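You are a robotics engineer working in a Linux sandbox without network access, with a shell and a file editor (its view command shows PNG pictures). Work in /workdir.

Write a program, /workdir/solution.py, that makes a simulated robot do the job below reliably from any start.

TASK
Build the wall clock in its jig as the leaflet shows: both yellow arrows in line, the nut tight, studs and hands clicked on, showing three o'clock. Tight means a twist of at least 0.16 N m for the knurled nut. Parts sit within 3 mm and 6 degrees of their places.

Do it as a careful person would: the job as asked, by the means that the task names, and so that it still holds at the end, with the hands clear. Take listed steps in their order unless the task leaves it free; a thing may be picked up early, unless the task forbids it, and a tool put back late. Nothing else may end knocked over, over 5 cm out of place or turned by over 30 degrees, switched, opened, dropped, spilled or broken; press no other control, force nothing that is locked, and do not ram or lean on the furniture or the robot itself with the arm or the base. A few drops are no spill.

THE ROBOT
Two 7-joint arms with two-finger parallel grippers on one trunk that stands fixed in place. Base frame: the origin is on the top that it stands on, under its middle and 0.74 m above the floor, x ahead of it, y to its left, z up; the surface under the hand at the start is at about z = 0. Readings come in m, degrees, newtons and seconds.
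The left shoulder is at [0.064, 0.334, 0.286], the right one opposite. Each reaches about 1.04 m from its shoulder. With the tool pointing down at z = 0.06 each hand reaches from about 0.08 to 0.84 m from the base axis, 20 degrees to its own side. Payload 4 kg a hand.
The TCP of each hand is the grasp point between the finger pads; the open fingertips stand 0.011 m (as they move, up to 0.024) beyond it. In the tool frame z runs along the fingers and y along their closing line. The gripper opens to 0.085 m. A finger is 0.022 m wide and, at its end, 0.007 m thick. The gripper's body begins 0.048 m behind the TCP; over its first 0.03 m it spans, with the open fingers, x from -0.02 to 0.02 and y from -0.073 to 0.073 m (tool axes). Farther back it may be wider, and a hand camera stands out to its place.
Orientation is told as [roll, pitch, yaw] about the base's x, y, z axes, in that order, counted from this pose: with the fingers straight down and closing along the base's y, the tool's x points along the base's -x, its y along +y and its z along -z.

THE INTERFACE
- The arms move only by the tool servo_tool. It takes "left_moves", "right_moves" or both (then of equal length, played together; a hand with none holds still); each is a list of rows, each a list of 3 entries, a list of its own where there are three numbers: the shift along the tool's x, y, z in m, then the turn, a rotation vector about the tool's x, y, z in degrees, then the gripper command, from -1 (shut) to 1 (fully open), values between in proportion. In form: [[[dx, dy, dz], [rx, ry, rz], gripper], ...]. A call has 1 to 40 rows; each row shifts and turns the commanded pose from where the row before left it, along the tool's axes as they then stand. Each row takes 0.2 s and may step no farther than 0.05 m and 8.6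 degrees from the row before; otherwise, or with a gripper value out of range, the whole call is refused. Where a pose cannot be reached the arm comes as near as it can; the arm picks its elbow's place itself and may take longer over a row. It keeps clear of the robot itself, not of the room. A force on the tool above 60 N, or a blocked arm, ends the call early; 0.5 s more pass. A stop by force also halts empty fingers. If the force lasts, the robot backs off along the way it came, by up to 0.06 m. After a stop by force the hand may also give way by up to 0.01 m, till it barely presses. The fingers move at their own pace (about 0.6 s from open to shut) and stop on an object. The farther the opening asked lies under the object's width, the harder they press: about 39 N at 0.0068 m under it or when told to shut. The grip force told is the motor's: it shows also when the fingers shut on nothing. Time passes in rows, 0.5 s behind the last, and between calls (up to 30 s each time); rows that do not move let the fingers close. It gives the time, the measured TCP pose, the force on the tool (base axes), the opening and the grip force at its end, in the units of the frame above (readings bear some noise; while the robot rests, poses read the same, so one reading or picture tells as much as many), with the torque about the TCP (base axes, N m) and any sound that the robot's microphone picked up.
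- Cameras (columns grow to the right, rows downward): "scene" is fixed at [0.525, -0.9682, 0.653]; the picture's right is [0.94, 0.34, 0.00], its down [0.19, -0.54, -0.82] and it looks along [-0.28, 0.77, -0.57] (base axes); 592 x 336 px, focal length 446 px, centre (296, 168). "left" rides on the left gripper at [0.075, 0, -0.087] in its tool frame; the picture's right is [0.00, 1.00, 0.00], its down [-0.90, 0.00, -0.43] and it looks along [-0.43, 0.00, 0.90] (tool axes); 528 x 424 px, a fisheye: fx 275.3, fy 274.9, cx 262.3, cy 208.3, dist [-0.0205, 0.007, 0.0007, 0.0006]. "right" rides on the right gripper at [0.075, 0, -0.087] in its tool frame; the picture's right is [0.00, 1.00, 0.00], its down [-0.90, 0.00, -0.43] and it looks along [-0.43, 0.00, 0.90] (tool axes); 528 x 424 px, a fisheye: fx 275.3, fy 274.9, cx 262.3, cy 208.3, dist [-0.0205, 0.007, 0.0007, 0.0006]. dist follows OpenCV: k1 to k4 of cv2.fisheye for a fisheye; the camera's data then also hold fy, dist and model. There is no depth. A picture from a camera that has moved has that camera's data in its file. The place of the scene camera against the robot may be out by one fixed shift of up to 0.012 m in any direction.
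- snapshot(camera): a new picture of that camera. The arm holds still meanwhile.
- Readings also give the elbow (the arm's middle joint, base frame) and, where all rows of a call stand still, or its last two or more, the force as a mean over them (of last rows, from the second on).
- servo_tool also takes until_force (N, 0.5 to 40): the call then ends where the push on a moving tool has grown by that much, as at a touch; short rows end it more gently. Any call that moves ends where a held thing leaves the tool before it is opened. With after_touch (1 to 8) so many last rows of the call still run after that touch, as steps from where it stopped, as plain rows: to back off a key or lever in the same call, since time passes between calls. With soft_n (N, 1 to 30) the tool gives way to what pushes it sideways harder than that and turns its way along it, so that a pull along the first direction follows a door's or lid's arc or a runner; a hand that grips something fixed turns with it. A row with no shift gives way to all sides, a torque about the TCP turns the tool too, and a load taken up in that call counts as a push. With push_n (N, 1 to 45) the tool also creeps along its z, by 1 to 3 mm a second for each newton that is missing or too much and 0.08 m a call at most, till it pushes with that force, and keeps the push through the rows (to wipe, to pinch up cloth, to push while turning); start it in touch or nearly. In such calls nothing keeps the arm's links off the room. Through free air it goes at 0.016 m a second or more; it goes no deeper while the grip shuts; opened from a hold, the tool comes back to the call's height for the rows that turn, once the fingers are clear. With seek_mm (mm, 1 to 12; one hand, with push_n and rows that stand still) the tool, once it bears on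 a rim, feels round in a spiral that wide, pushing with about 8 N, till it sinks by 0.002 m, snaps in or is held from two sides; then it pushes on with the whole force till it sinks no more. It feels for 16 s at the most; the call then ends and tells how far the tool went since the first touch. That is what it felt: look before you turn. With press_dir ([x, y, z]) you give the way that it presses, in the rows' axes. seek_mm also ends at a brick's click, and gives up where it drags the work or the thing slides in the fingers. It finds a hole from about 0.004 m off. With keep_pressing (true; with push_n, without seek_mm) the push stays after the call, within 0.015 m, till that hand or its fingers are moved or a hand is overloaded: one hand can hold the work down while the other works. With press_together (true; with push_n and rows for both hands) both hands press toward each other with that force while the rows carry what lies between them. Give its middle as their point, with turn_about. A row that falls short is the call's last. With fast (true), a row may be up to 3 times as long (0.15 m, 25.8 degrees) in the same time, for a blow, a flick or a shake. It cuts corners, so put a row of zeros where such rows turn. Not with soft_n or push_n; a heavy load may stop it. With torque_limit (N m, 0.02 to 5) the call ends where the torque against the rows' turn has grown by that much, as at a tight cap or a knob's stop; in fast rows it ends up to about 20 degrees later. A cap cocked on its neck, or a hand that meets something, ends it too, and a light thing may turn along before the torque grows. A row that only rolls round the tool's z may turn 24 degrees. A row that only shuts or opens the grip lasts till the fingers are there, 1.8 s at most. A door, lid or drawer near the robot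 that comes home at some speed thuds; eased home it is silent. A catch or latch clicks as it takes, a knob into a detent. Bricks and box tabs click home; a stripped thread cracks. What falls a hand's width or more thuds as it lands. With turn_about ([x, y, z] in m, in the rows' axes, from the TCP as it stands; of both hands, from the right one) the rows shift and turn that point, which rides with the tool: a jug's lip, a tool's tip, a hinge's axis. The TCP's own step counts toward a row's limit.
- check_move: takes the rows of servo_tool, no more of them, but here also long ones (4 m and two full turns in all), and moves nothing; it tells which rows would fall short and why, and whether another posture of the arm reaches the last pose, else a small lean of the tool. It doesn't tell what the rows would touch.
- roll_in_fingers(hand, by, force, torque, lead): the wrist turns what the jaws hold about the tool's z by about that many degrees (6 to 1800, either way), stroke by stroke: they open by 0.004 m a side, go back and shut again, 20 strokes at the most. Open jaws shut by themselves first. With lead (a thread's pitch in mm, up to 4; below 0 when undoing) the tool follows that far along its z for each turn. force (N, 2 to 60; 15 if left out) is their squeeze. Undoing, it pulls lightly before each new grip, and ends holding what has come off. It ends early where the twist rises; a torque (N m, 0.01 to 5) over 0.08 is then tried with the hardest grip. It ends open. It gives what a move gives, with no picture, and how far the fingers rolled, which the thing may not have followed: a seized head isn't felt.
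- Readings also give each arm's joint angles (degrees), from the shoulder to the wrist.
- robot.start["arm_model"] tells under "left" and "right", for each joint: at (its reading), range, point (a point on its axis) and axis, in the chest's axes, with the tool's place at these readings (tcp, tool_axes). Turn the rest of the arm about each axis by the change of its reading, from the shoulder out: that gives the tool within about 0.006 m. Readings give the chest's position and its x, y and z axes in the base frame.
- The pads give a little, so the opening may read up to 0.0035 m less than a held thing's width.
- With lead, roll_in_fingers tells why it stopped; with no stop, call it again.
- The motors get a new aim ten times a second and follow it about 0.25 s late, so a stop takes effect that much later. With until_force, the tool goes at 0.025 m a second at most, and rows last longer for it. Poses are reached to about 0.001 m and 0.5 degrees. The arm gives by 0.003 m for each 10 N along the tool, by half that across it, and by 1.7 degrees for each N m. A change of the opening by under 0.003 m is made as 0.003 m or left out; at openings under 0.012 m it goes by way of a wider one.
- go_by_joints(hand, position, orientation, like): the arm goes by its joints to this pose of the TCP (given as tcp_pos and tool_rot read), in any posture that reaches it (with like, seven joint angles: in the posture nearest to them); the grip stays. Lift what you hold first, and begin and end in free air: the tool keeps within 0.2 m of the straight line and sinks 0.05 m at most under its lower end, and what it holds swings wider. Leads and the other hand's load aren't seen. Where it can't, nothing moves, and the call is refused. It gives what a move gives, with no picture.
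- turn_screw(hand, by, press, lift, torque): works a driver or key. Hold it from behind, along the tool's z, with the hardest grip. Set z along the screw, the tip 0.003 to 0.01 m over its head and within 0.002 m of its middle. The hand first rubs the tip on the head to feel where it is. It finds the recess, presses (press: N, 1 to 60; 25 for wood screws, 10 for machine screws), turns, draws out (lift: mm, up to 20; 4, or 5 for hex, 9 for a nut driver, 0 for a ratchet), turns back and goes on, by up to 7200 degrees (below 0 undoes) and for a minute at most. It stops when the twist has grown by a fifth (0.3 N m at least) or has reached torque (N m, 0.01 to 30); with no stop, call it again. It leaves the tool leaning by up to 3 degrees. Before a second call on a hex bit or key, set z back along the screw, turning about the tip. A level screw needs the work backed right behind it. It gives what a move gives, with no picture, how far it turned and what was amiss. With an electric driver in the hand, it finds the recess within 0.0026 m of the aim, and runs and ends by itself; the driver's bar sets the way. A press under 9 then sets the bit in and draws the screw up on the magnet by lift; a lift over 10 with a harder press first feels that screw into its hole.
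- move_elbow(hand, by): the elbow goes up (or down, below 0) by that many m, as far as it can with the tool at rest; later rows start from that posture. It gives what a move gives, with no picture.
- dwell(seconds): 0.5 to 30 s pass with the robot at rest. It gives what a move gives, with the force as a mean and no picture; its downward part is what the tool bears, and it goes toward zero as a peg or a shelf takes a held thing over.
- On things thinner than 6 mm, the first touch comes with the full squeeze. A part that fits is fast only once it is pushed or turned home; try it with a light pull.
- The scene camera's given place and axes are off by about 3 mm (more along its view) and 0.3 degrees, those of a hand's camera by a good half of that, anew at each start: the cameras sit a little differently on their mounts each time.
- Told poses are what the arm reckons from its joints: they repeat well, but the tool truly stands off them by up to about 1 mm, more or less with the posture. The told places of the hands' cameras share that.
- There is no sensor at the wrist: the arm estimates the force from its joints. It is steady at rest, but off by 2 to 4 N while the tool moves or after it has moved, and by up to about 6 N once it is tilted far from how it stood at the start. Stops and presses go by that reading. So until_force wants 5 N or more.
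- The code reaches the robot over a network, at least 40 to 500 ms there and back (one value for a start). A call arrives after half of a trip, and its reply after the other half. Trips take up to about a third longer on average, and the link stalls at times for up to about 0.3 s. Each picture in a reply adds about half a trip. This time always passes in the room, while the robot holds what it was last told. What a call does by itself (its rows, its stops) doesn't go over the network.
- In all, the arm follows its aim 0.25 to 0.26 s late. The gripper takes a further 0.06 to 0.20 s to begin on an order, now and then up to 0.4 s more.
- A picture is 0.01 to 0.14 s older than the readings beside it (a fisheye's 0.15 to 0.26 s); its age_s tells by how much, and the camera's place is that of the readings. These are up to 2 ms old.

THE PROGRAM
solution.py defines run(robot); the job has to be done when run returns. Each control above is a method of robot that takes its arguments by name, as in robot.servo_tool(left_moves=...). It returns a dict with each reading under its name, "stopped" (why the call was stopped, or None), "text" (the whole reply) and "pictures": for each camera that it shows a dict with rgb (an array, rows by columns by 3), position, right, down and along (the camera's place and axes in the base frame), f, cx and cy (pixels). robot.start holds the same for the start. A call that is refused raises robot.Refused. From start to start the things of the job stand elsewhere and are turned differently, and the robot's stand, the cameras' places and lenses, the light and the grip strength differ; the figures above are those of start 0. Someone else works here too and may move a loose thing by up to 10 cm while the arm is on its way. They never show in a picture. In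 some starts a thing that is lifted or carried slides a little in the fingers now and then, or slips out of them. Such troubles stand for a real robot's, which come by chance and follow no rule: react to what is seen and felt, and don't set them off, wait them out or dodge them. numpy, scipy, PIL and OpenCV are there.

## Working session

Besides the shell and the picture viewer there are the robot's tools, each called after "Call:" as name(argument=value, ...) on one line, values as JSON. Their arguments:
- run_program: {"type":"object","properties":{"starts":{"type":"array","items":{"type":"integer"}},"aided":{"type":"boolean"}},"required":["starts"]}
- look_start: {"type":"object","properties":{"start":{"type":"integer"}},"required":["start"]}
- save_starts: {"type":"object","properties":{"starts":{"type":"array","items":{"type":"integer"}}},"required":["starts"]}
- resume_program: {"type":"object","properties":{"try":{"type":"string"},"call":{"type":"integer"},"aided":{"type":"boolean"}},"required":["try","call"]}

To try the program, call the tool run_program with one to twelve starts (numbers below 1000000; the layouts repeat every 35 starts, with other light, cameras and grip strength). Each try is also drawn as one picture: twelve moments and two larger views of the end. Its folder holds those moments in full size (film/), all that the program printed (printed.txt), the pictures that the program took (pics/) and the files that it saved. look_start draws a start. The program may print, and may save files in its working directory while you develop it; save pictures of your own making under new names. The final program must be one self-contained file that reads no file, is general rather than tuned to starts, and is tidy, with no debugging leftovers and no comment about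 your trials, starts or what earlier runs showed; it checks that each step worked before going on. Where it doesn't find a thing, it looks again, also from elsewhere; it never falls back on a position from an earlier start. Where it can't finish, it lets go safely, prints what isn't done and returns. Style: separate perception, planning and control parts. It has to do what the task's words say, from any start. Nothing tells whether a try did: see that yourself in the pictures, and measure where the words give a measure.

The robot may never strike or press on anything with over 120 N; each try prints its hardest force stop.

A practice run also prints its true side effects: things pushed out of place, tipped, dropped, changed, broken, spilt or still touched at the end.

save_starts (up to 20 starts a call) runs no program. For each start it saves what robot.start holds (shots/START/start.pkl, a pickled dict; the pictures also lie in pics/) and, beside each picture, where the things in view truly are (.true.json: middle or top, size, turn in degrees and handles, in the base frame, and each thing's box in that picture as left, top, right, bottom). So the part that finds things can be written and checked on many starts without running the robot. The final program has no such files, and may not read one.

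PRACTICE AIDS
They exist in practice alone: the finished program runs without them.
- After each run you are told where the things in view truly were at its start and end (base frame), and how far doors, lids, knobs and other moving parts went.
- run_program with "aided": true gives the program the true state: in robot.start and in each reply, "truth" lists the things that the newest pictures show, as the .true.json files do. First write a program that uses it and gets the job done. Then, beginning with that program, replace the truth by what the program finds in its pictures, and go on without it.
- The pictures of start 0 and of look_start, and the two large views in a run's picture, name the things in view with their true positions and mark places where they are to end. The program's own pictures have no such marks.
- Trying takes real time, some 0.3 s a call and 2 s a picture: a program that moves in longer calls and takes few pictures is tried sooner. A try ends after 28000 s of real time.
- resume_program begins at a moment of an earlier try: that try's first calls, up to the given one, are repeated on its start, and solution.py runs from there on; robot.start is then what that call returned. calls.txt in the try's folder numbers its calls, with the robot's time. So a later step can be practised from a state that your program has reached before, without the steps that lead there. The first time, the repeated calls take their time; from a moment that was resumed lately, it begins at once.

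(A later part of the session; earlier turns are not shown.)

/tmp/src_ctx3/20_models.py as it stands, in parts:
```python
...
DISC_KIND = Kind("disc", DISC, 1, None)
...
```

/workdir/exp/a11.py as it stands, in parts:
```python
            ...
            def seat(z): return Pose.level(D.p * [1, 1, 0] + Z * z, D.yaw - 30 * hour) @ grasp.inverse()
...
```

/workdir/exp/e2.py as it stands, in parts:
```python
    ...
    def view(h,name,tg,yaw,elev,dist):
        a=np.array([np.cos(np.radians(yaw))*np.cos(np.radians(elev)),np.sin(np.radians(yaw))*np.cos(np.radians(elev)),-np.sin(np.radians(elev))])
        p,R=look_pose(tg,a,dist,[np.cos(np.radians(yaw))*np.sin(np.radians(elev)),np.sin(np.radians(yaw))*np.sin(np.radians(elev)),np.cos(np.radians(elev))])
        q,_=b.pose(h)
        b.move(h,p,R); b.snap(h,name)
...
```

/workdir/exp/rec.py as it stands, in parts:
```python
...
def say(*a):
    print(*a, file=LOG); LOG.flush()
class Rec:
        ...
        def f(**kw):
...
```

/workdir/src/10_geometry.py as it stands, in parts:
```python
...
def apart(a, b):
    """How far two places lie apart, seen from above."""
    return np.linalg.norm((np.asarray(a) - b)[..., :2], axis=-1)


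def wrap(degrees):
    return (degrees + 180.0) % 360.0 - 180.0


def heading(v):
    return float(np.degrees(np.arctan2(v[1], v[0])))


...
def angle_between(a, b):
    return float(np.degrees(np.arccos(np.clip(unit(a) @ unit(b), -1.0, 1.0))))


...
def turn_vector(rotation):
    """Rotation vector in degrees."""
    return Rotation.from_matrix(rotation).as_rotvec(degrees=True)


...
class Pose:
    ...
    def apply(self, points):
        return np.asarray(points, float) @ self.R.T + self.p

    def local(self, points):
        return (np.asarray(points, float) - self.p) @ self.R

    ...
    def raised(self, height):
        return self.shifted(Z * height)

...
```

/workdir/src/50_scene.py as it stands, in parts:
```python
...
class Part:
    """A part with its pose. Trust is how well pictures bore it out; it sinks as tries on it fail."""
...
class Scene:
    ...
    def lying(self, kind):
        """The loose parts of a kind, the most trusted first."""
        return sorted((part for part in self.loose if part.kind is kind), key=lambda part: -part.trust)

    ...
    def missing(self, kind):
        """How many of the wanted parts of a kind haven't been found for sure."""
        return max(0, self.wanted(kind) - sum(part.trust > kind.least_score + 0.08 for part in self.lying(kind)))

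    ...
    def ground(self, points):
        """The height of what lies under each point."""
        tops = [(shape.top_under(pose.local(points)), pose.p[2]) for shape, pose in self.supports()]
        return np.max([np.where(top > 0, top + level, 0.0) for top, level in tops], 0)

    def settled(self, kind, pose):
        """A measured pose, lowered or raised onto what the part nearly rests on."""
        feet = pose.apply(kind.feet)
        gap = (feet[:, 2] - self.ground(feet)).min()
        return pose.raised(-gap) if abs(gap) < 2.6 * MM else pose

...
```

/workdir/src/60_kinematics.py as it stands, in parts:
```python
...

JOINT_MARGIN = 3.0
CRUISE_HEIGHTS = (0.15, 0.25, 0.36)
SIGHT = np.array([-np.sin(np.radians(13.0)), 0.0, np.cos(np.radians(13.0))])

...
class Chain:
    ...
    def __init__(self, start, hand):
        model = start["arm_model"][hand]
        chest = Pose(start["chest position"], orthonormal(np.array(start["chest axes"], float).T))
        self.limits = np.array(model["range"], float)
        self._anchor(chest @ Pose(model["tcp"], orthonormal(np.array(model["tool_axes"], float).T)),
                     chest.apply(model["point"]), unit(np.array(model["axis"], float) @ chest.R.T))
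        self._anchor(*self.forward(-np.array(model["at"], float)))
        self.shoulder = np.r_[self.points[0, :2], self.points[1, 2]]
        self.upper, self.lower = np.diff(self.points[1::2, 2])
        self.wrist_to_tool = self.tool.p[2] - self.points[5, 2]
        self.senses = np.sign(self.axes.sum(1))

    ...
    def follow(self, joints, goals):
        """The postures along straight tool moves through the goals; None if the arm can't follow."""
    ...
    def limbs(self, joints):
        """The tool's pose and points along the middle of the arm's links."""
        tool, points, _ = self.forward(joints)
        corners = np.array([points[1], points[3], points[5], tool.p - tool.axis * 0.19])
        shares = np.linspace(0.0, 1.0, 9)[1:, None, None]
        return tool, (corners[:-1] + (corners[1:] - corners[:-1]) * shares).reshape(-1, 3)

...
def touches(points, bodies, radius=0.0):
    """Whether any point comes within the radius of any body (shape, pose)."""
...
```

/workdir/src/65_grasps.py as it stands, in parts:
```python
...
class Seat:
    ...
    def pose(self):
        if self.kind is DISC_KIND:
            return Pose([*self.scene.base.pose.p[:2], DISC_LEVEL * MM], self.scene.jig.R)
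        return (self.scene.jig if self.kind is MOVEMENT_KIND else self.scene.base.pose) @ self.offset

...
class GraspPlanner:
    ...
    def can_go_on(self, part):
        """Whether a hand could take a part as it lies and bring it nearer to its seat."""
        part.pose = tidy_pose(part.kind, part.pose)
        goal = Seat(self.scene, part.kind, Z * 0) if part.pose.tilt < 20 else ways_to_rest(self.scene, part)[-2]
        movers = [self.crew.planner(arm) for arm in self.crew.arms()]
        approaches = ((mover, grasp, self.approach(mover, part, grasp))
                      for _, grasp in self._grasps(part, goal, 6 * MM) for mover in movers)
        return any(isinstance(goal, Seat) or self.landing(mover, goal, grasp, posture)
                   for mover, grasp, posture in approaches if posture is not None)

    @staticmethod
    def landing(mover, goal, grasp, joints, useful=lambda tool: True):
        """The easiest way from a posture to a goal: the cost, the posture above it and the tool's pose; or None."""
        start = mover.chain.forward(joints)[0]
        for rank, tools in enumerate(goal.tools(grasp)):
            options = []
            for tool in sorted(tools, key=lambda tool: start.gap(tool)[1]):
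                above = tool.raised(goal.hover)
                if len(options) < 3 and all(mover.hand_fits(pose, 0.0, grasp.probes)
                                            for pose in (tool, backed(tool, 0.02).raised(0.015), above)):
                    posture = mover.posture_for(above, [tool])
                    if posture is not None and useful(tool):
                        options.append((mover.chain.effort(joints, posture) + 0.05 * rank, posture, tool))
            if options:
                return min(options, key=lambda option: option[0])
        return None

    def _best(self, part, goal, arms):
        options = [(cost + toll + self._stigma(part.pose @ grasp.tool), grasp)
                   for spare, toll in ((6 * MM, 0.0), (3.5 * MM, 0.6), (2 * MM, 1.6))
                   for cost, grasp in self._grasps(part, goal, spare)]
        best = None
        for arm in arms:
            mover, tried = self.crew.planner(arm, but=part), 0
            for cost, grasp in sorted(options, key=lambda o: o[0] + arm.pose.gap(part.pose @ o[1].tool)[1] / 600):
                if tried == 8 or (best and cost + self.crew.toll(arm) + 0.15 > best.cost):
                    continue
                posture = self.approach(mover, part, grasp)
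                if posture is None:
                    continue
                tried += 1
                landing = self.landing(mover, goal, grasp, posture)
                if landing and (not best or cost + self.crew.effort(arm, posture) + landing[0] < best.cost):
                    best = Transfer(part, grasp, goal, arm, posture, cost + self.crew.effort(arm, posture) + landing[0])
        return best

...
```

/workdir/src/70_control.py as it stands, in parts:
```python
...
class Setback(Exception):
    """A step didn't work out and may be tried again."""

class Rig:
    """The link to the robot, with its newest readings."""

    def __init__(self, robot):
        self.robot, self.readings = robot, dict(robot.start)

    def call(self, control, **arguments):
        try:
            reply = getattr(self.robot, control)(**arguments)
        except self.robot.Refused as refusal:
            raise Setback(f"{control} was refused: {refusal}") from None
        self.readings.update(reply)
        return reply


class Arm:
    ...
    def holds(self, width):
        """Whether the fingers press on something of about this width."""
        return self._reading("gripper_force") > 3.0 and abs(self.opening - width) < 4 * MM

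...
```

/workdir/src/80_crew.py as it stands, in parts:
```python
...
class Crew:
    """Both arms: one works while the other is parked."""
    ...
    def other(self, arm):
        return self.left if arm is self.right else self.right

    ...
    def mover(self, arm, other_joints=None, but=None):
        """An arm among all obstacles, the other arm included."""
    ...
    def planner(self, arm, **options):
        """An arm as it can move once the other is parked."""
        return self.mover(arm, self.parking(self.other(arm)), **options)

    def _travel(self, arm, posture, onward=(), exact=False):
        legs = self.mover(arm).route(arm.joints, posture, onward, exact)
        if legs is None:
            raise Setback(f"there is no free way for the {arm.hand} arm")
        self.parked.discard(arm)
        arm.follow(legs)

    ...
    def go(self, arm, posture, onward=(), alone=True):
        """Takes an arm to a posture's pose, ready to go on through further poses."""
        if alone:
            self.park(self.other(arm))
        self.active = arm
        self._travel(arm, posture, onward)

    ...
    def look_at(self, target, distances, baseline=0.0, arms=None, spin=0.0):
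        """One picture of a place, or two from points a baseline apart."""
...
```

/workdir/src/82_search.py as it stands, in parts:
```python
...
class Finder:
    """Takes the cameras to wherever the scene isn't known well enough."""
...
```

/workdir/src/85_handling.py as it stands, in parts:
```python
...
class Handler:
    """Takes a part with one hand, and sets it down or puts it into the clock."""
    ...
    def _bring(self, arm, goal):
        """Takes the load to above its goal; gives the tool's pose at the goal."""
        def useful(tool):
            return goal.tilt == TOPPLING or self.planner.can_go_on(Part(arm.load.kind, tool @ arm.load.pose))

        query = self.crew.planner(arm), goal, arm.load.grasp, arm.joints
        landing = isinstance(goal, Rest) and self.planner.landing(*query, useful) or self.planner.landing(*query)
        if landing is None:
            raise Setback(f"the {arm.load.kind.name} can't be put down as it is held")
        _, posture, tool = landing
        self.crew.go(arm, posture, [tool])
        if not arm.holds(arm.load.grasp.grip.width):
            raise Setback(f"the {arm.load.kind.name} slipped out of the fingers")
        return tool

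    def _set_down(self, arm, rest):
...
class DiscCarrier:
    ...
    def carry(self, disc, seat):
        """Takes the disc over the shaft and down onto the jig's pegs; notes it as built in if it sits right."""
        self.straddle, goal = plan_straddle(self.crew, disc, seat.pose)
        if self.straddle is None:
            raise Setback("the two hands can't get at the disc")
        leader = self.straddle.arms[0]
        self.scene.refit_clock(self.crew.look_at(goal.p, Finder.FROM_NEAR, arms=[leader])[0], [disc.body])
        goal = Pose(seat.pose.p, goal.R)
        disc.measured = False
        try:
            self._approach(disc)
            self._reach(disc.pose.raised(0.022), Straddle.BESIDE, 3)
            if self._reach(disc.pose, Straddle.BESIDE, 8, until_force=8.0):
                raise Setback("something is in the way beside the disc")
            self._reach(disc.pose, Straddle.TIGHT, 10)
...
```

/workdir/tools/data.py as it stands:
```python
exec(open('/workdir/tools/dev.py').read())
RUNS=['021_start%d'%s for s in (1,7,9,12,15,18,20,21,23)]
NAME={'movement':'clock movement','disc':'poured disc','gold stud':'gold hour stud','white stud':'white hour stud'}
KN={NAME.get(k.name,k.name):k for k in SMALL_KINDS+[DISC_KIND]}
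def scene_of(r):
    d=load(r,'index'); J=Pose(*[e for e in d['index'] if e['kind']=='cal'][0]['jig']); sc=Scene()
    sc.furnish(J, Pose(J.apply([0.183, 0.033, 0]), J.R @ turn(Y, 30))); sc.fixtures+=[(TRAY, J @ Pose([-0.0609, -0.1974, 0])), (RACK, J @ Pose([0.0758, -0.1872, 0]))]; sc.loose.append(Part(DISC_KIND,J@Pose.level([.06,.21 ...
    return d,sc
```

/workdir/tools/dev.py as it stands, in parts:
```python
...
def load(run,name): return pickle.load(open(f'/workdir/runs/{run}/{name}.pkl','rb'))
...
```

```bash
cd /workdir; cat tools/build.py tools/sim.py exp/rec.py tools/lg.sh; cat tools/dev.py | head -90
```

```text
"""build.py [exp files...]: concatenates src (and experiment files) into solution.py"""
import sys, glob
files=sorted(glob.glob('/workdir/src/[0-9]*.py'))
out=''.join(open(f).read() for f in files)
for f in sys.argv[1:]: out+='\n\n'+open(f).read()
open('/workdir/solution.py','w').write(out)
compile(out,'solution.py','exec'); print(len(out.splitlines()),'lines')
"""sim.py RUNINDEX...: the job on a kinematic stand-in with ideal perception (scenes of run 021)"""
exec(open('/workdir/tools/data.py').read())
for f in sorted(glob.glob('/workdir/src/[7-9]*.py')): exec(compile(open(f).read(),f,'exec'))
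out={**pickle.load(open('/tmp/t10_0.pkl','rb')),**pickle.load(open('/tmp/t10_1.pkl','rb'))}; KK={k.name:k for k in KN.values()}
class Fake:
    class Refused(Exception): pass
    def __init__(s,st):
        s.start=start(st); s.d=dict(s.start); s.c={h:Chain(s.start,h) for h in('left','right')}
        s.q={h:np.array(s.start[h+'_joint angles']) for h in s.c}; s.n=0; s.rolls=0
    def rep(s,**k):
        s.n+=1
        for h in s.c:
            T=s.c[h].forward(s.q[h])[0]; s.d[h+'_tcp_pos']=T.p.tolist(); s.d[h+'_tool_rot']=Rotation.from_matrix(T.R@DOWN).as_euler('xyz',degrees=True).round(1).tolist(); s.d[h+'_joint angles']=s.q[h].tolist()
        return {**s.d,'text':'snap','stopped':None,**k}
    def servo_tool(s,**kw):
        for h in s.c:
            rows=kw.get(h+'_moves')
            if not rows: continue
            T=s.c[h].forward(s.q[h])[0]
            for d,r,g in rows:
                assert np.linalg.norm(d)<=0.05 and np.linalg.norm(r)<=(24 if r[0]==r[1]==0 else 8.6) and len(rows)<=40,(d,r,len(rows))
                T=T@Pose(d,Rotation.from_rotvec(r,degrees=True).as_matrix()); s.d[h+'_width']=(g+1)/2*0.085
                q=s.c[h].track(s.q[h],T)
                if q is not None: s.q[h]=q
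        s.d['time_s']+=0.9+0.2*len(kw.get('left_moves') or kw.get('right_moves'))
        return s.rep()
    def go_by_joints(s,hand,position,orientation,like):
        s.d['time_s']+=max(2.6,np.abs(s.q[hand]-like).max()/20); s.q[hand]=np.array(like); return s.rep()
    def roll_in_fingers(s,**k): s.rolls+=1; s.d['time_s']+=30; return s.rep(stopped='twist' if s.rolls>5 else None)
    def __getattr__(s,n): s.d['time_s']+=1; return lambda **k: s.rep()
Arm.holds=lambda s,w:True
def stock(s,views,place,radius):
    for p in list(s.loose):
        if apart(p.middle,place)<radius and not p.measured:
            pose=p.pose
            if p.kind in HAND_KINDS and abs(pose.tilt-TOPPLING)<2: pose=Pose.level(pose.p*[1,1,0],pose.yaw)
            s.loose.remove(p); s.loose.append(Part(p.kind,s.settled(p.kind,pose),0.8))
Scene.take_stock=stock; Scene.confirm=lambda s,p,v:True; Scene.refit_clock=lambda s,*a:True; Scene.find_on_seat=lambda s,k,p,v:Fit(p,1)
measure_load=lambda v,l:Fit(l.pose,1); measure_disc=lambda v,p,*a:Fit(p,1)
fit_outline=lambda sh,g,*a,**k:Fit(g.raised(max(0,.052-g.p[2])),1)
Finder._search=lambda *a:None
for i in sys.argv[1:]:
    r='021_start'+i; d,sc0=scene_of(r); f=Fake(int(i)); job=Job(f); sc=job.scene; sc.__dict__.update(sc0.__dict__); t=time.time()
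    sc.fixtures.append((PEDESTAL,Pose(sc.loose[0].pose.p*[1,1,0])))
    sc.loose+=[Part(KK[n],Pose(p,Rr),tr) for n,p,Rr,tr in out[r][0] if n!='disc']
    job.todo=[s for n,s in enumerate(job.todo) if sum(x.kind is s.kind for x in job.todo[:n])<len(sc.lying(s.kind))]
    job.finder.find_jig=job.finder.take_inventory=lambda:True
    try: job.prepare(); job.build()
    except Setback as e: print('giving up',e)
    job.withdraw(); print(i,'todo',[s.name for s in job.todo],'sim %.0f s, calls %d, cpu %.0f'%(f.d['time_s'],f.n,time.time()-t),flush=True)
import pickle, time, os, traceback
np.set_printoptions(suppress=True, linewidth=200, precision=2)
LOG = open('log.txt', 'w')
def say(*a):
    print(*a, file=LOG); LOG.flush()
class Rec:
    def __init__(s, robot):
        s.r = robot; s.Refused = robot.Refused; s.n = 0; s.start = dict(robot.start); s.truth = {}; s.last_truth = None
    def __getattr__(s, name):
        def f(**kw):
            try: rep = getattr(s.r, name)(**kw)
            except s.r.Refused as e: say('  REFUSED', name, e); raise
            s.n += 1
            if name == 'snapshot': s.last_truth = rep.get('truth')
            hands = [h for h in ('left', 'right') if h + '_moves' in kw or kw.get('hand') == h]
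            opt = {k: v for k, v in kw.items() if 'moves' not in k and k not in ('position', 'orientation', 'like', 'hand')}
            say(f"  #{s.n} {name} {opt} t={rep.get('time_s')}", *[f"{h[0]} n={len(kw.get(h+'_moves',[]))} p={np.array(rep[h+'_tcp_pos'])*1000} r={rep[h+'_tool_rot']} F={rep[h+'_wrist_force']} w={rep[h+'_width']} q={np.round(rep[h+'_joint angles']).astype(int)}" for h in hands], rep['stopped'] or '')
            extra = [l for l in rep['text'].split('\n') if not l.startswith(('left_', 'right_', 'time_s', 'chest', 'truth')) and 'joints allow' not in l]
            if name != 'snapshot' and extra: say('     TEXT', ' | '.join(extra)[:500])
            return rep
        return f
_look = Arm.look
def look(self):
    v = _look(self); rec = self.rig.robot; pic = dict(self.rig.readings['pictures'][self.hand])
    pic['png'] = cv2.imencode('.png', np.asarray(pic.pop('rgb'), np.uint8))[1]
    v.name = f'v{rec.n:04d}'
    pickle.dump(dict(pic=pic, tool=(v.tool.p, v.tool.R), cam=(v.camera.p, v.camera.R), opening=v.opening, truth=rec.last_truth, hand=self.hand), open(v.name + '.pkl', 'wb'))
    return v
Arm.look = look
#!/bin/bash
# lg.sh run [from-call]: short log
awk -v from="${2:-0}" '/^  #/{split($1,a,"#"); on=(a[2]+0>=from)} on||from==0{print}' /workdir/runs/$1/log.txt | grep -v 'snapshot' | sed -E "s/(left|right) joints allow a turn about the tool's z of: \[[^]]*\]( \| )?//g; s/ q=\[[^]]*\]//g; s/stopped in row ([0-9]+) \((left|right) hand\): the force on the tool changed by as much as was asked; the commanded pose now lies on the row's line, as far along as the tool got/STOP\1/g; s/servo_tool //; s/ +/ /g" | grep -v -E '^ TEXT ?(STOP[0-9]*)?$' | cut -c1-${3:-330}
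import glob, pickle, sys, json, time
for f in sorted(glob.glob('/workdir/src/[1-6]*.py')): exec(compile(open(f).read(),f,'exec'))
sys.path.insert(0,'/workdir/tools')
from mont import mont
np.set_printoptions(suppress=True,linewidth=160)
def load(run,name): return pickle.load(open(f'/workdir/runs/{run}/{name}.pkl','rb'))
def start(s): return pickle.load(open(f'/workdir/shots/{s}/start.pkl','rb'))
M0=Pose(MOUNT.p+np.array([-0.72,-0.41,-0.6])*MM, MOUNT.R@turn([0.27,-0.146,-0.04],0.31).T)
def oldview(run,name,mount=None):
    d=load(run,name); h=d['cam']
    T=Pose(d[h+'_tcp_pos'],Rotation.from_euler('xyz',d[h+'_tool_rot'],degrees=True).as_matrix()@DOWN)
    v=View(d['pic'],T@(mount or M0),T,d[h+'_width']); v.raw=d['pic']['rgb']; return v
def show(view,items=(),ctr=None,n=40,k=6,gamma=0.8,edges=True):
    """crop round 3D point ctr with outlines of (shape,pose)"""
    im=(getattr(view,'raw',None)/255. if hasattr(view,'raw') else view.rgb)[...,::-1]
    im=(255*np.clip(im/max(0.4,np.percentile(im,99.5)),0,1)**gamma).astype(np.uint8)
    if ctr is None: x0=y0=0
    else:
        u=view.project(np.asarray(ctr,float)); x0,y0=int(np.clip(u[0],0,im.shape[1]))-n,int(np.clip(u[1],0,im.shape[0]))-n
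        im=cv2.copyMakeBorder(im,n,n,n,n,0)[y0+n:y0+3*n,x0+n:x0+3*n]
    im=cv2.resize(im,None,fx=k,fy=k,interpolation=cv2.INTER_CUBIC)
    for it in items:
        e=Edges(view,it[0],it[1],1.5,tint=it[2] if len(it)>2 else None)
        if len(e.points)==0: continue
        for p,a in zip(e.pixels,e.agreement()):
            q=(p-(x0,y0)+0.5)*k-0.5
            cv2.circle(im,(int(round(q[0])),int(round(q[1]))),1 if k>=2 else 0,(0,255,0) if a>0.4 else (255,0,255),-1)
    return im
def tri(views,pix):
    A=np.zeros((3,3)); b=np.zeros(3)
    for v,u in zip(views,pix):
        d=v.ray(np.array(u,float)); M=np.eye(3)-np.outer(d,d); A+=M; b+=M@v.camera.p
    return np.linalg.solve(A,b)
def measure(make,x0,views,sig=None,reaches=(4,3,2,1.5,1.5,1.5),tint=None):
    """make(x)->list of (shape,pose); fits parameters x by edges (sample counts must not change for small steps)"""
    x=np.array(x0,float); sig=np.full(len(x),3.0) if sig is None else np.array(sig,float)
    for reach in reaches:
        H=np.diag(sig**-2.0); g=-(x-x0)/sig**2; base=make(x); alt=[make(x+np.eye(len(x))[i]*1e-4) for i in range(len(x))]
        for j,(sh,po) in enumerate(base):
            W=po.apply(sh.points); dW=np.array([(a[j][1].apply(a[j][0].points)-W)/1e-4 if len(a[j][0].points)==len(W) else W*0 for a in alt])
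            for v in views:
                e=Edges(v,sh,po,reach,[b for i,b in enumerate(base) if i!=j],tint)
                if not len(e.points): continue
                idx=np.argmin(((e.points[:,None]-W[None])**2).sum(-1),1)
                J=np.einsum('pnk,nk->np',dW[:,idx],e.gradient); w=e.weights(0.6*reach)
                H+=J.T@(J*w[:,None]); g+=J.T@(w*e.offsets)
        x+=np.linalg.solve(H,g)
    return x
def labview(run,name):
    d=load(run,name); v=View(d['pic'],Pose(*d['cam']),Pose(*d['tool']),d['opening']); v.raw=d['pic']['rgb']; return v
def recview(run,name):
    d=load(run,name); pic=dict(d['pic']); pic['rgb']=cv2.imdecode(pic.pop('png'),-1)
    v=View(pic,Pose(*d['cam']),Pose(*d['tool']),d['opening']); v.raw=pic['rgb']; v.truth=d['truth']; v.name=name; v.hand=d['hand']; return v
```

```bash
cd /workdir; python3 - <<'E'
s=open('src/85_handling.py').read()
s=s.replace("self.crew.look_at(goal.p, Finder.FROM_NEAR, arms=[leader])[0], [disc.body])","self.crew.look_at(goal.p + Z * 0.012, Finder.FROM_NEAR, arms=[leader])[0], [disc.body])")
open('src/85_handling.py','w').write(s)
s=open('tools/sim.py').read()
s=s.replace("for i in sys.argv[1:]:","""_co=Handler.carry_out
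def co(s,t):
    g=t.goal; J=s.scene.jig
    if os.environ.get('V'): print(' ',t.part.kind.name,'at',np.round(J.local(t.part.middle)*1000),'tilt %.0f'%t.part.pose.tilt,'->',g.name if isinstance(g,Seat) else f'rest {g.tilt}',t.arm.hand,'cost %.1f slant %.0f spare %.1f'%(t.cost,t.grasp.slant,t.grasp.spare*1000),flush=True)
    _co(s,t)
Handler.carry_out=co
import os
for i in sys.argv[1:]:""")
open('tools/sim.py','w').write(s)
E
grep -n "Z \* 0.012" src/85_handling.py; (V=1 OMP_NUM_THREADS=1 timeout 500 python3 tools/sim.py 1 > /tmp/o1.txt 2>&1 & V=1 OMP_NUM_THREADS=1 timeout 500 python3 tools/sim.py 12 > /tmp/o2.txt 2>&1; wait); cat /tmp/o1.txt; cat /tmp/o2.txt | tail -30
```

```text
298:        self.scene.refit_clock(self.crew.look_at(goal.p + Z * 0.012, Finder.FROM_NEAR, arms=[leader])[0], [disc.body])
  white stud at [  -2. -113.    8.] tilt 110 -> rest 90 right cost 6.0 slant 66 spare 3.5
  movement at [-128.  184.    7.] tilt 0 -> movement left cost 4.2 slant 0 spare 6.0
  rubber washer at [-100. -145.   20.] tilt 0 -> rubber washer left cost 0.7 slant 0 spare 6.0
  steel washer at [-100. -198.   19.] tilt 0 -> steel washer right cost 0.5 slant 0 spare 6.0
  knurled nut at [ -79. -258.   14.] tilt 11 -> knurled nut right cost 0.6 slant 0 spare 6.0
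  gold stud at [  30. -325.    8.] tilt 0 -> stud at 12 right cost 1.0 slant 0 spare 6.0
  gold stud at [  13. -362.    8.] tilt 0 -> stud at 3 right cost 1.1 slant 0 spare 6.0
  gold stud at [-116.  -47.    8.] tilt 0 -> stud at 6 right cost 1.4 slant 12 spare 6.0
  white stud at [-164. -365.    6.] tilt 90 -> rest 0 right cost 4.0 slant 62 spare 6.0
  white stud at [-164. -365.    4.] tilt 0 -> stud at 1 right cost 1.1 slant 0 spare 6.0
  white stud at [-245. -164.    6.] tilt 90 -> rest 0 left cost 4.7 slant 30 spare 6.0
  white stud at [-245. -164.    4.] tilt 0 -> stud at 2 left cost 1.3 slant 12 spare 6.0
  white stud at [-169.  -99.    2.] tilt 90 -> rest None left cost 0.5 slant 90 spare 6.0
  white stud at [-212.  -85.    2.] tilt 90 -> rest None left cost 0.6 slant 90 spare 6.0
  white stud at [-169.  -99.    2.] tilt 90 -> rest None left cost 0.1 slant 90 spare 6.0
  white stud at [-198.  -71.    2.] tilt 90 -> rest None left cost 0.2 slant 90 spare 6.0
  white stud at [-212.  -29.    2.] tilt 90 -> rest None left cost 0.4 slant 90 spare 6.0
  white stud at [-198.   14.    2.] tilt 90 -> rest None left cost 0.3 slant 90 spare 6.0
  white stud at [-170.   42.    2.] tilt 90 -> rest None left cost 0.6 slant 90 spare 6.0
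  white stud at [-156.   84.    2.] tilt 90 -> rest None left cost 0.1 slant 90 spare 6.0
  white stud at [-170.   42.    2.] tilt 90 -> rest None left cost 0.3 slant 90 spare 6.0
  white stud at [-156.   84.    2.] tilt 90 -> rest None left cost 0.1 slant 90 spare 6.0
  white stud at [-128.  113.    2.] tilt 90 -> rest None left cost 0.2 slant 90 spare 6.0
  white stud at [-99. 141.   2.] tilt 90 -> rest None left cost 0.2 slant 90 spare 6.0
  white stud at [-57. 155.   2.] tilt 90 -> rest None left cost 0.2 slant 90 spare 6.0
  white stud at [-99. 141.   2.] tilt 90 -> rest None left cost 0.2 slant 90 spare 6.0
giving up too many tries
1 todo ['stud at 4', 'stud at 5', 'stud at 7', 'stud at 8', 'stud at 10', 'hour hand', 'minute hand'] sim 974 s, calls 523, cpu 49
  movement at [-207.   68.    7.] tilt 0 -> movement left cost 1.9 slant 0 spare 6.0
  rubber washer at [-101. -145.   19.] tilt 0 -> rubber washer left cost 0.6 slant 0 spare 6.0
Setback: the disc doesn't sit right yet.
  steel washer at [-101. -196.   20.] tilt 0 -> steel washer left cost 1.0 slant 0 spare 6.0
  knurled nut at [ -74. -242.   13.] tilt 10 -> knurled nut right cost 2.2 slant 0 spare 6.0
  gold stud at [ 162. -179.    8.] tilt 6 -> stud at 12 right cost 1.1 slant 0 spare 6.0
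  gold stud at [ 181. -339.    8.] tilt 0 -> stud at 3 right cost 1.2 slant 0 spare 6.0
  gold stud at [ -31. -286.    9.] tilt 75 -> stud at 6 right cost 5.9 slant 15 spare 6.0
  white stud at [-156.  -56.   11.] tilt 90 -> rest 0 left cost 4.4 slant 62 spare 6.0
  white stud at [-156.  -56.    4.] tilt 0 -> stud at 1 left cost 0.7 slant 0 spare 6.0
  white stud at [-90. 128.   6.] tilt 90 -> rest 0 left cost 4.8 slant 30 spare 6.0
  white stud at [-98. 142.   4.] tilt 0 -> stud at 2 left cost 1.1 slant 0 spare 6.0
  white stud at [ -30. -348.    6.] tilt 90 -> rest 0 right cost 4.4 slant 30 spare 6.0
  white stud at [ -30. -348.    4.] tilt 0 -> stud at 4 right cost 0.9 slant 0 spare 6.0
  white stud at [142.  98.   2.] tilt 90 -> rest None right cost 0.3 slant 90 spare 6.0
  white stud at [100. 311.   2.] tilt 90 -> rest None right cost 0.9 slant 90 spare 3.5
  white stud at [185. 339.   2.] tilt 90 -> rest None right cost 0.4 slant 90 spare 6.0
  white stud at [157. 310.   2.] tilt 90 -> rest None right cost 0.2 slant 90 spare 6.0
  white stud at [114. 325.   2.] tilt 90 -> rest None right cost 0.3 slant 90 spare 6.0
  white stud at [157. 310.   2.] tilt 90 -> rest None right cost 0.3 slant 90 spare 6.0
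  white stud at [114. 325.   2.] tilt 90 -> rest None right cost 0.3 slant 90 spare 6.0
  white stud at [143. 296.   2.] tilt 90 -> rest None right cost 0.3 slant 90 spare 6.0
  white stud at [100. 311.   2.] tilt 90 -> rest None right cost 0.9 slant 90 spare 3.5
  white stud at [185. 339.   2.] tilt 90 -> rest None right cost 0.4 slant 90 spare 6.0
  white stud at [100. 311.   2.] tilt 90 -> rest None right cost 0.9 slant 90 spare 3.5
  white stud at [185. 339.   2.] tilt 90 -> rest None right cost 0.4 slant 90 spare 6.0
  white stud at [100. 311.   2.] tilt 90 -> rest None right cost 0.9 slant 90 spare 3.5
  white stud at [185. 339.   2.] tilt 90 -> rest None right cost 0.4 slant 90 spare 6.0
giving up too many tries
12 todo ['stud at 5', 'stud at 7', 'stud at 8', 'hour hand', 'minute hand'] sim 1199 s, calls 639, cpu 81
```

```bash
cd /workdir; python3 - <<'E'
s=open('tools/sim.py').read()
s=s.replace("s.loose.remove(p); s.loose.append(Part(p.kind,s.settled(p.kind,pose),0.8))","f=pose.apply(p.kind.feet); pose=pose.raised(-(f[:,2]-s.ground(f)).min()); s.loose.remove(p); s.loose.append(Part(p.kind,pose,0.8))")
open('tools/sim.py','w').write(s)
E
(V=1 OMP_NUM_THREADS=1 timeout 560 python3 tools/sim.py 1 9 15 21 20 > /tmp/o1.txt 2>&1 & V=1 OMP_NUM_THREADS=1 timeout 560 python3 tools/sim.py 7 12 18 23 > /tmp/o2.txt 2>&1; wait); grep -v -E "stud at [0-9]+ (left|right)|rest 0|-> (movement|rubber|steel|knurled)" /tmp/o1.txt /tmp/o2.txt -h | cut -c1-150 | uniq | tail -70
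```

```text
  white stud at [-167. -168.    6.] tilt 90 -> rest None left cost 1.4 slant 118 spare 6.0
  white stud at [120.  80.   6.] tilt 90 -> rest None left cost 1.5 slant 90 spare 6.0
Setback: there is no free way for the left arm.
giving up too many tries
Setback: there is no free way for the left arm.
1 todo ['stud at 10', 'hour hand', 'minute hand'] sim 1032 s, calls 509, cpu 97
  white stud at [157. -26.   6.] tilt 90 -> rest None right cost 2.7 slant 90 spare 6.0
  white stud at [ 172. -272.    7.] tilt 95 -> rest None right cost 0.7 slant 95 spare 6.0
  white stud at [-222.   58.    6.] tilt 85 -> rest None right cost 3.2 slant 97 spare 6.0
  white stud at [-89. -96.   6.] tilt 90 -> rest None right cost 1.6 slant 102 spare 6.0
  white stud at [-136.  -77.    6.] tilt 84 -> rest None right cost 0.6 slant 96 spare 6.0
  white stud at [-132.  -44.    6.] tilt 90 -> rest None right cost 1.6 slant 90 spare 6.0
  hour hand at [ -56. -176.   22.] tilt 0 -> hour hand right cost 0.8 slant 0 spare 6.0
  minute hand at [   2. -200.   12.] tilt 2 -> minute hand right cost 1.5 slant 0 spare 3.5
9 todo [] sim 1154 s, calls 587, cpu 53
  white stud at [145. -21.   6.] tilt 90 -> rest None right cost 0.6 slant 90 spare 6.0
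Setback: there is no free way for the left arm.
  white stud at [156.  39.   6.] tilt 90 -> rest None right cost 1.1 slant 90 spare 6.0
Setback: there is no free way for the left arm.
  white stud at [-172.   43.    6.] tilt 83 -> rest None left cost 0.2 slant 83 spare 6.0
Setback: there is no free way for the left arm.
  white stud at [ 187. -241.    9.] tilt 90 -> rest None right cost 1.3 slant 90 spare 6.0
  hour hand at [ -45. -190.   21.] tilt 22 -> hour hand left cost 1.0 slant 0 spare 6.0
Setback: no hand gets at the minute hand.
giving up too many tries
15 todo ['minute hand'] sim 1166 s, calls 624, cpu 70
  white stud at [107.  96.   6.] tilt 90 -> rest None left cost 1.2 slant 102 spare 6.0
  white stud at [ 165. -113.    6.] tilt 90 -> rest None left cost 1.8 slant 118 spare 6.0
  white stud at [134. -42.   6.] tilt 90 -> rest None right cost 2.5 slant 90 spare 6.0
Setback: no hand gets at the white stud.
Setback: no arm gets there.
giving up too many tries
21 todo ['stud at 8', 'hour hand', 'minute hand'] sim 877 s, calls 419, cpu 39
  gold stud at [181.  12.  10.] tilt 165 -> rest None left cost 1.5 slant 165 spare 6.0
  gold stud at [141. 128.  10.] tilt 165 -> rest 90 left cost 3.1 slant 138 spare 6.0
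Setback: there is no free way for the left arm.
giving up too many tries
Setback: there is no free way for the left arm.
20 todo ['stud at 6', 'stud at 1', 'stud at 2', 'stud at 4', 'stud at 5', 'stud at 7', 'stud at 8', 'stud at 10', 'hour hand', 'minute hand'] sim 499 
  white stud at [ 13. -88.  11.] tilt 90 -> rest None left cost 1.6 slant 90 spare 3.5
  white stud at [-171. -132.    6.] tilt 90 -> rest None left cost 0.4 slant 78 spare 6.0
  white stud at [127. -46.   6.] tilt 80 -> rest None left cost 1.3 slant 80 spare 6.0
  white stud at [-127.   33.    6.] tilt 88 -> rest None left cost 0.6 slant 88 spare 6.0
Setback: there is no free way for the left arm.
giving up too many tries
Setback: there is no free way for the left arm.
7 todo ['stud at 8', 'hour hand', 'minute hand'] sim 901 s, calls 445, cpu 58
  white stud at [-74. -75.   9.] tilt 163 -> rest 90 right cost 3.9 slant 135 spare 6.0
  white stud at [ -1. -67.  11.] tilt 90 -> rest None right cost 0.8 slant 90 spare 6.0
Setback: the disc doesn't sit right yet.
  white stud at [142.  98.   6.] tilt 90 -> rest None right cost 0.3 slant 90 spare 6.0
Setback: there is no free way for the right arm.
giving up too many tries
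Setback: there is no free way for the right arm.
12 todo ['stud at 5', 'stud at 7', 'stud at 8', 'hour hand', 'minute hand'] sim 882 s, calls 412, cpu 73
  gold stud at [-96.  19.   8.] tilt 180 -> rest None left cost 2.9 slant 168 spare 6.0
  gold stud at [-184.    0.    8.] tilt 180 -> rest 90 right cost 3.5 slant 152 spare 6.0
  gold stud at [-124.    0.    9.] tilt 171 -> rest 90 left cost 4.2 slant 129 spare 6.0
Setback: there is no free way for the left arm.
giving up too many tries
Setback: there is no free way for the left arm.
18 todo ['stud at 4', 'stud at 5', 'stud at 7', 'stud at 8', 'stud at 10', 'hour hand', 'minute hand'] sim 815 s, calls 381, cpu 132
  white stud at [-99.  37.   9.] tilt 166 -> rest 90 left cost 4.5 slant 142 spare 6.0
  white stud at [-18.  85.  14.] tilt 90 -> rest None left cost 1.3 slant 78 spare 3.5
  white stud at [-141.  100.    6.] tilt 90 -> rest None left cost 1.2 slant 90 spare 6.0
  white stud at [-56. 156.   6.] tilt 90 -> rest None left cost 0.3 slant 90 spare 6.0
Setback: there is no free way for the left arm.
giving up too many tries
Setback: there is no free way for the left arm.
23 todo ['stud at 7', 'stud at 8', 'stud at 10', 'hour hand', 'minute hand'] sim 846 s, calls 430, cpu 86
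```

```bash
cd /workdir; cat > /tmp/dbg.py <<'E'
import sys
src=open('/workdir/tools/sim.py').read()
a,b=src.split("for i in sys.argv[1:]:")
exec(a)
_tr=Crew._travel
def who(points,bodies,radius):
    names={id(v):k for k,v in globals().items() if isinstance(v,Shape)}
    return [(n,names.get(id(b[0]),'?')) for n,b in enumerate(bodies) if touches(points,[b],radius)]
def tr(s,arm,posture,onward=(),exact=False):
    try: _tr(s,arm,posture,onward,exact)
    except Setback:
        m=s.mover(arm); J=s.scene.jig
        for nm,q in (('here',arm.joints),('goal',posture)):
            T,l=arm.chain.limbs(q)
            print(nm,arm.hand,np.round(q),'jig',np.round(J.local(T.p)*1000),'base',np.round(T.p*1000),'lean %.0f'%angle_between(T.axis,-Z),'links',who(l,m.bodies,m.LINK_RADIUS),who(l,m.bodies,m.LINK_RADIUS+.008),'hand',who(T.apply(m.probes),m.bodies+[m.column],0),who(T.apply(m.probes),m.bodies+[m.column],0.008),'load',arm.load and arm.load.kind.name)
            for h in (0.02,0.05,0.1,0.2,0.3):
                t=arm.chain.follow(q,[T.raised(h)])
                if t is None: print('   up',h,'no follow'); break
                T2,l2=arm.chain.limbs(t[-1]); print('   up',h,who(l2,m.bodies,m.LINK_RADIUS),who(T2.apply(m.probes),m.bodies+[m.column],0.008))
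        print('exact',exact,'other',np.round(s.other(arm).joints)); sys.exit()
Crew._travel=tr
exec("for i in sys.argv[1:]:"+b)
E
for p in "1 7" "12 18" "23 20"; do for i in $p; do (OMP_NUM_THREADS=1 timeout 250 python3 /tmp/dbg.py $i > /tmp/d$i.txt 2>&1) & done; wait; done; for i in 1 7 12 18 23 20; do echo == $i; cat /tmp/d$i.txt; done
```

```text
== 1
here left [  79.   34.    8.   97.   -6.   49. -108.] jig [-90.  98. 119.] base [ 191. -123.  119.] lean 0 links [] [] hand [] [] load None
   up 0.02 [] []
   up 0.05 [] []
   up 0.1 [] []
   up 0.2 [] []
   up 0.3 [] []
goal left [ 124.   79.   50.   67.   -6.   90. -125.] jig [-115.  160.   45.] base [129. -96.  45.] lean 60 links [] [] hand [] [] load None
   up 0.02 [] []
   up 0.05 [] []
   up 0.1 [] []
   up 0.2 [(4, '?'), (28, '?')] []
   up 0.3 [(4, '?'), (28, '?')] []
exact False other [  0. -25.   0.  68.   0. 108.  24.]
== 7
here left [ 141.   69.   53.  101.   26.   28. -117.] jig [-178.   60.   73.] base [ 156. -212.   73.] lean 60 links [] [] hand [] [] load white stud
   up 0.02 [] []
   up 0.05 [] []
   up 0.1 [] []
   up 0.2 [(4, '?')] []
   up 0.3 [(4, '?')] []
goal left [ 70.  70.   0.  38. -14.  97. -29.] jig [-168.   27.   62.] base [ 186. -229.   62.] lean 28 links [] [] hand [] [] load white stud
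   up 0.02 [] []
   up 0.05 [] []
   up 0.1 [] []
   up 0.2 no follow
exact False other [   0.  -25.    0.   68.    0.  108. -142.]
== 12
Setback: the disc doesn't sit right yet.
here right [ 88.  46.  14.  65. -11.  70. -99.] jig [150. 349. 158.] base [147. 259. 158.] lean 0 links [] [] hand [] [] load None
   up 0.02 [] [(27, '?')]
   up 0.05 [] [(27, '?')]
   up 0.1 [] [(27, '?')]
   up 0.2 [(30, '?')] []
   up 0.3 no follow
goal right [143.  61.  51. 104.   5.  29. -96.] jig [ 55. 332.  57.] base [ 92. 180.  57.] lean 45 links [] [] hand [] [] load None
   up 0.02 [] []
   up 0.05 [] []
   up 0.1 [] []
   up 0.2 [(4, '?')] []
   up 0.3 [(4, '?')] []
exact False other [  0. -25.   0.  68.   0. 108.   5.]
== 18
here left [ 85.  37.  -3. 112.  67.  21.  79.] jig [-149.   60.   77.] base [ 176. -193.   77.] lean 28 links [] [] hand [] [] load white stud
   up 0.02 [] []
   up 0.05 [] []
   up 0.1 [] []
   up 0.2 [] []
   up 0.3 [] []
goal left [ 127.   62.   25.  103.   65.   45. -152.] jig [-164.   76.   57.] base [ 154. -192.   57.] lean 62 links [] [] hand [] [] load white stud
   up 0.02 [] []
   up 0.05 [(4, '?')] []
   up 0.1 [(4, '?')] []
   up 0.2 [(4, '?')] []
   up 0.3 [(4, '?')] []
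exact False other [  0. -25.   0.  68.   0. 108. 130.]
== 23
here left [76. 46. -1. 90.  3. 72.  2.] jig [-50. 187.  77.] base [156. -33.  77.] lean 28 links [] [] hand [] [] load white stud
   up 0.02 [] []
   up 0.05 [] []
   up 0.1 [] []
   up 0.2 [] []
   up 0.3 no follow
goal left [ 127.   65.   25.   88.   39.   62. -139.] jig [-156.  115.   57.] base [ 132. -159.   57.] lean 62 links [] [] hand [] [] load white stud
   up 0.02 [] []
   up 0.05 [] []
   up 0.1 [(4, '?')] []
   up 0.2 [(4, '?')] []
   up 0.3 [(4, '?')] []
exact False other [  0. -25.   0.  68.   0. 108.   9.]
== 20
here left [ 72.  72. -20.  33.  15. 105.  -8.] jig [-163.   43.   78.] base [ 178. -214.   78.] lean 28 links [] [] hand [] [] load gold stud
   up 0.02 [] []
   up 0.05 [] []
   up 0.1 no follow
goal left [ 134.   75.   50.   82.   12.   55. -115.] jig [-169.   69.   57.] base [ 155. -200.   57.] lean 62 links [] [] hand [] [(6, '?')] load gold stud
   up 0.02 [] [(6, '?')]
   up 0.05 [] [(6, '?')]
   up 0.1 [] [(6, '?')]
   up 0.2 [] [(27, '?')]
   up 0.3 [(4, '?')] []
exact False other [  0. -25.   0.  68.   0. 108. -97.]
```

```bash
cd /workdir; python3 - <<'E'
def sub(f,a,b):
    s=open(f).read(); assert s.count(a)==1,(f,a,s.count(a)); open(f,'w').write(s.replace(a,b))
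sub('src/60_kinematics.py','''        self.limits = np.array(model["range"], float)
''','''        self.limits = np.array(model["range"], float)
        self.limits[0, 1] = min(self.limits[0, 1], SWING_TO_MAST)
''')
sub('src/60_kinematics.py','''JOINT_MARGIN = 3.0
''','''JOINT_MARGIN = 3.0
SWING_TO_MAST = 112.0
''')
sub('src/65_grasps.py','''        return any(isinstance(goal, Seat) or self.landing(mover, goal, grasp, posture)
''','''        return any(isinstance(goal, Seat) or any(self.landings(mover, goal, grasp, posture))
''')
sub('src/65_grasps.py','''    def landing(mover, goal, grasp, joints, useful=lambda tool: True):
        """The easiest way from a posture to a goal: the cost, the posture above it and the tool's pose; or None."""
''','''    def landings(mover, goal, grasp, joints, useful=lambda tool: True):
        """Ways from a posture to a goal, easy ones first: the cost, the posture above it and the tool's pose."""
''')
sub('src/65_grasps.py','''            if options:
                return min(options, key=lambda option: option[0])
        return None
''','''            yield from sorted(options, key=lambda option: option[0])
''')
sub('src/65_grasps.py','''                landing = self.landing(mover, goal, grasp, posture)
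''','''                landing = next(self.landings(mover, goal, grasp, posture), None)
''')
sub('src/85_handling.py','''        landing = isinstance(goal, Rest) and self.planner.landing(*query, useful) or self.planner.landing(*query)
        if landing is None:
            raise Setback(f"the {arm.load.kind.name} can't be put down as it is held")
        _, posture, tool = landing
        self.crew.go(arm, posture, [tool])
        if not arm.holds(arm.load.grasp.grip.width):
            raise Setback(f"the {arm.load.kind.name} slipped out of the fingers")
        return tool
''','''        preferred = self.planner.landings(*query, useful) if isinstance(goal, Rest) else []
        for _, posture, tool in itertools.islice(itertools.chain(preferred, self.planner.landings(*query)), 8):
            try:
                self.crew.go(arm, posture, [tool])
            except NoWay:
                continue
            if not arm.holds(arm.load.grasp.grip.width):
                raise Setback(f"the {arm.load.kind.name} slipped out of the fingers")
            return tool
        raise Setback(f"the {arm.load.kind.name} can't be put down as it is held")
''')
sub('src/70_control.py','''class Rig:
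''','''class NoWay(Setback):
    """No free route was found; nothing has moved."""


class Rig:
''')
sub('src/80_crew.py','''raise Setback(f"there is no free way''','''raise NoWay(f"there is no free way''')
E
cat > exp/dev.py <<'E'
_job_run = run
def things_true(rec):
    t = rec.last_truth or []
    return t.get('things', t) if isinstance(t, dict) else t
def jl(scene, p): return np.round(scene.jig.local(p) * 1000, 1)
def desc(scene, part): return f"{part.kind.name}@{jl(scene, part.pose.p)} tilt {part.pose.tilt:.0f} yaw {wrap((heading(part.pose.axis) if part.kind.spins else part.pose.yaw) - scene.jig.yaw):.1f} tr {part.trust:.2f}"
def state_of(job):
    sc = job.scene; P = lambda p: (p.p, p.R); names = {id(v): k for k, v in globals().items() if isinstance(v, (Shape, Kind))}
    return dict(jig=P(sc.jig), leaflet=P(sc.room[1][1]), fixtures=[(names[id(s)], P(p)) for s, p in sc.fixtures],
                loose=[(names[id(p.kind)], P(p.pose), p.trust, p.measured) for p in sc.loose], built=[(names[id(p.kind)], P(p.pose)) for p in sc.built],
                mounts=[P(a.mount) for a in (job.crew.left, job.crew.right)], todo=len(job.todo), active=job.crew.active.hand,
                parked=[a.hand for a in job.crew.parked], joints=[a.joints for a in (job.crew.left, job.crew.right)], call=job.crew.rig.robot.n)
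def trace(cls, name, before=None, after=None):
    f = getattr(cls, name)
    def g(*a, **k):
        if before: say(before(*a, **k))
        t = time.process_time(); r = f(*a, **k)
        if after: say(after(r, *a, **k), f'cpu {time.process_time() - t:.1f}')
        return r
    setattr(cls, name, g)
JOB = []
def _ckpt(job, seat):
    pickle.dump(state_of(job), open(f'state{job.crew.rig.robot.n:04d}.pkl', 'wb'))
    return f"== {seat.name} t={job.crew.rig.readings['time_s']:.0f} call {job.crew.rig.robot.n}"
trace(Job, '_install', _ckpt)
trace(Handler, 'carry_out', lambda s, t: f"> move {desc(s.scene, t.part)} -> {t.goal.name if isinstance(t.goal, Seat) else 'rest ' + str(t.goal.tilt)} {t.arm.hand} cost {t.cost:.1f} slant {t.grasp.slant:.0f} spare {t.grasp.spare * 1000:.1f} w {t.grasp.grip.width * 1000:.1f}")
trace(Handler, 'finish', lambda s, seat, part: f"> finish {desc(s.scene, part)}")
trace(Scene, 'confirm', None, lambda r, s, part, v: f"> confirm {v.name} {r} {desc(s, part)}")
trace(Scene, 'refit_clock', None, lambda r, s, v, *a: f"> refit {v.name} {r} {desc(s, s.base)}")
trace(Scene, 'find_on_seat', None, lambda r, s, k, seat, v: f"> onseat {v.name} {k.name} score {r.score:.2f} off {np.round(seat.local(r.pose.p) * 1000, 1)} yaw {wrap(r.pose.yaw - seat.yaw):.1f}")
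trace(Scene, 'take_stock', None, lambda r, s, vs, place, rad: f"> stock {[v.name for v in vs]} at {jl(s, place)}: " + '; '.join(desc(s, p) for p in s.loose if apart(p.middle, place) < rad + 0.02))
trace(Finder, '_search', lambda s, kind, place, spared: f"> search {kind.name} missing {s.scene.missing(kind)} spared {spared}")
trace(Finder, 'take_inventory', None, lambda r, s: '> inventory ' + ' '.join(f"{k.name}:{len(s.scene.lying(k))}" for k in SMALL_KINDS + [DISC_KIND]) + f" fixtures {len(s.scene.fixtures)}")
trace(DiscCarrier, '_see', None, lambda r, s, guess: f"> disc seen {jl(s.scene, r.p)} yaw {wrap(r.yaw - s.scene.jig.yaw):.1f} tilt {r.tilt:.1f} guess {jl(s.scene, guess.p)}")
_ml = measure_load
def measure_load(view, load):
    f = _ml(view, load); say(f"> load {view.name} {load.kind.name} score {f.score:.2f} shift {np.round((f.pose.p - load.pose.p) * 1000, 1)} turn {np.round(turn_vector(f.pose.R @ load.pose.R.T), 1)}"); return f
_init = Job.__init__
def _job_init(s, robot): _init(s, robot); JOB.append(s)
Job.__init__ = _job_init
_print = print
def print(*a):
    say('!!', *a, f"(call {JOB[0].crew.rig.robot.n})")
def run(robot):
    rec = Rec(robot)
    try: _job_run(rec)
    except Exception: say('!! CRASH', traceback.format_exc())
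    job = JOB[0]; say('!! END', job.crew.rig.readings['time_s'], 'cpu', time.process_time())
    try: job.crew.look_at(job.scene.jig.p + Z * 0.095, (0.2, 0.24))
    except Exception as e: say('no last look', e)
    _print(f"todo {len(job.todo)}")
E
python3 tools/build.py exp/rec.py exp/dev.py
(V=1 OMP_NUM_THREADS=1 timeout 560 python3 tools/sim.py 1 20 15 > /tmp/o1.txt 2>&1 & V=1 OMP_NUM_THREADS=1 timeout 560 python3 tools/sim.py 7 12 18 23 > /tmp/o2.txt 2>&1; wait); grep -v -E "^  " /tmp/o1.txt /tmp/o2.txt -h | cut -c1-150 | uniq | tail -70
```

```text
2648 lines
Setback: there is no free way for the left arm.
Setback: the left arm didn't get through: out of reach.
1 todo [] sim 1122 s, calls 563, cpu 57
Setback: there is no free way for the left arm.
Setback: no hand gets at the hour hand.
giving up too many tries
20 todo ['hour hand', 'minute hand'] sim 1393 s, calls 724, cpu 96
Setback: no hand gets at the minute hand.
giving up too many tries
15 todo ['minute hand'] sim 1132 s, calls 613, cpu 50
7 todo [] sim 990 s, calls 500, cpu 43
Setback: the disc doesn't sit right yet.
Setback: there is no free way for the left arm.
giving up too many tries
12 todo ['stud at 5', 'stud at 7', 'stud at 8', 'hour hand', 'minute hand'] sim 896 s, calls 428, cpu 76
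18 todo [] sim 1294 s, calls 668, cpu 73
Setback: the left arm didn't get through: out of reach.
Setback: there is no free way for the left arm.
23 todo [] sim 1164 s, calls 622, cpu 57
```

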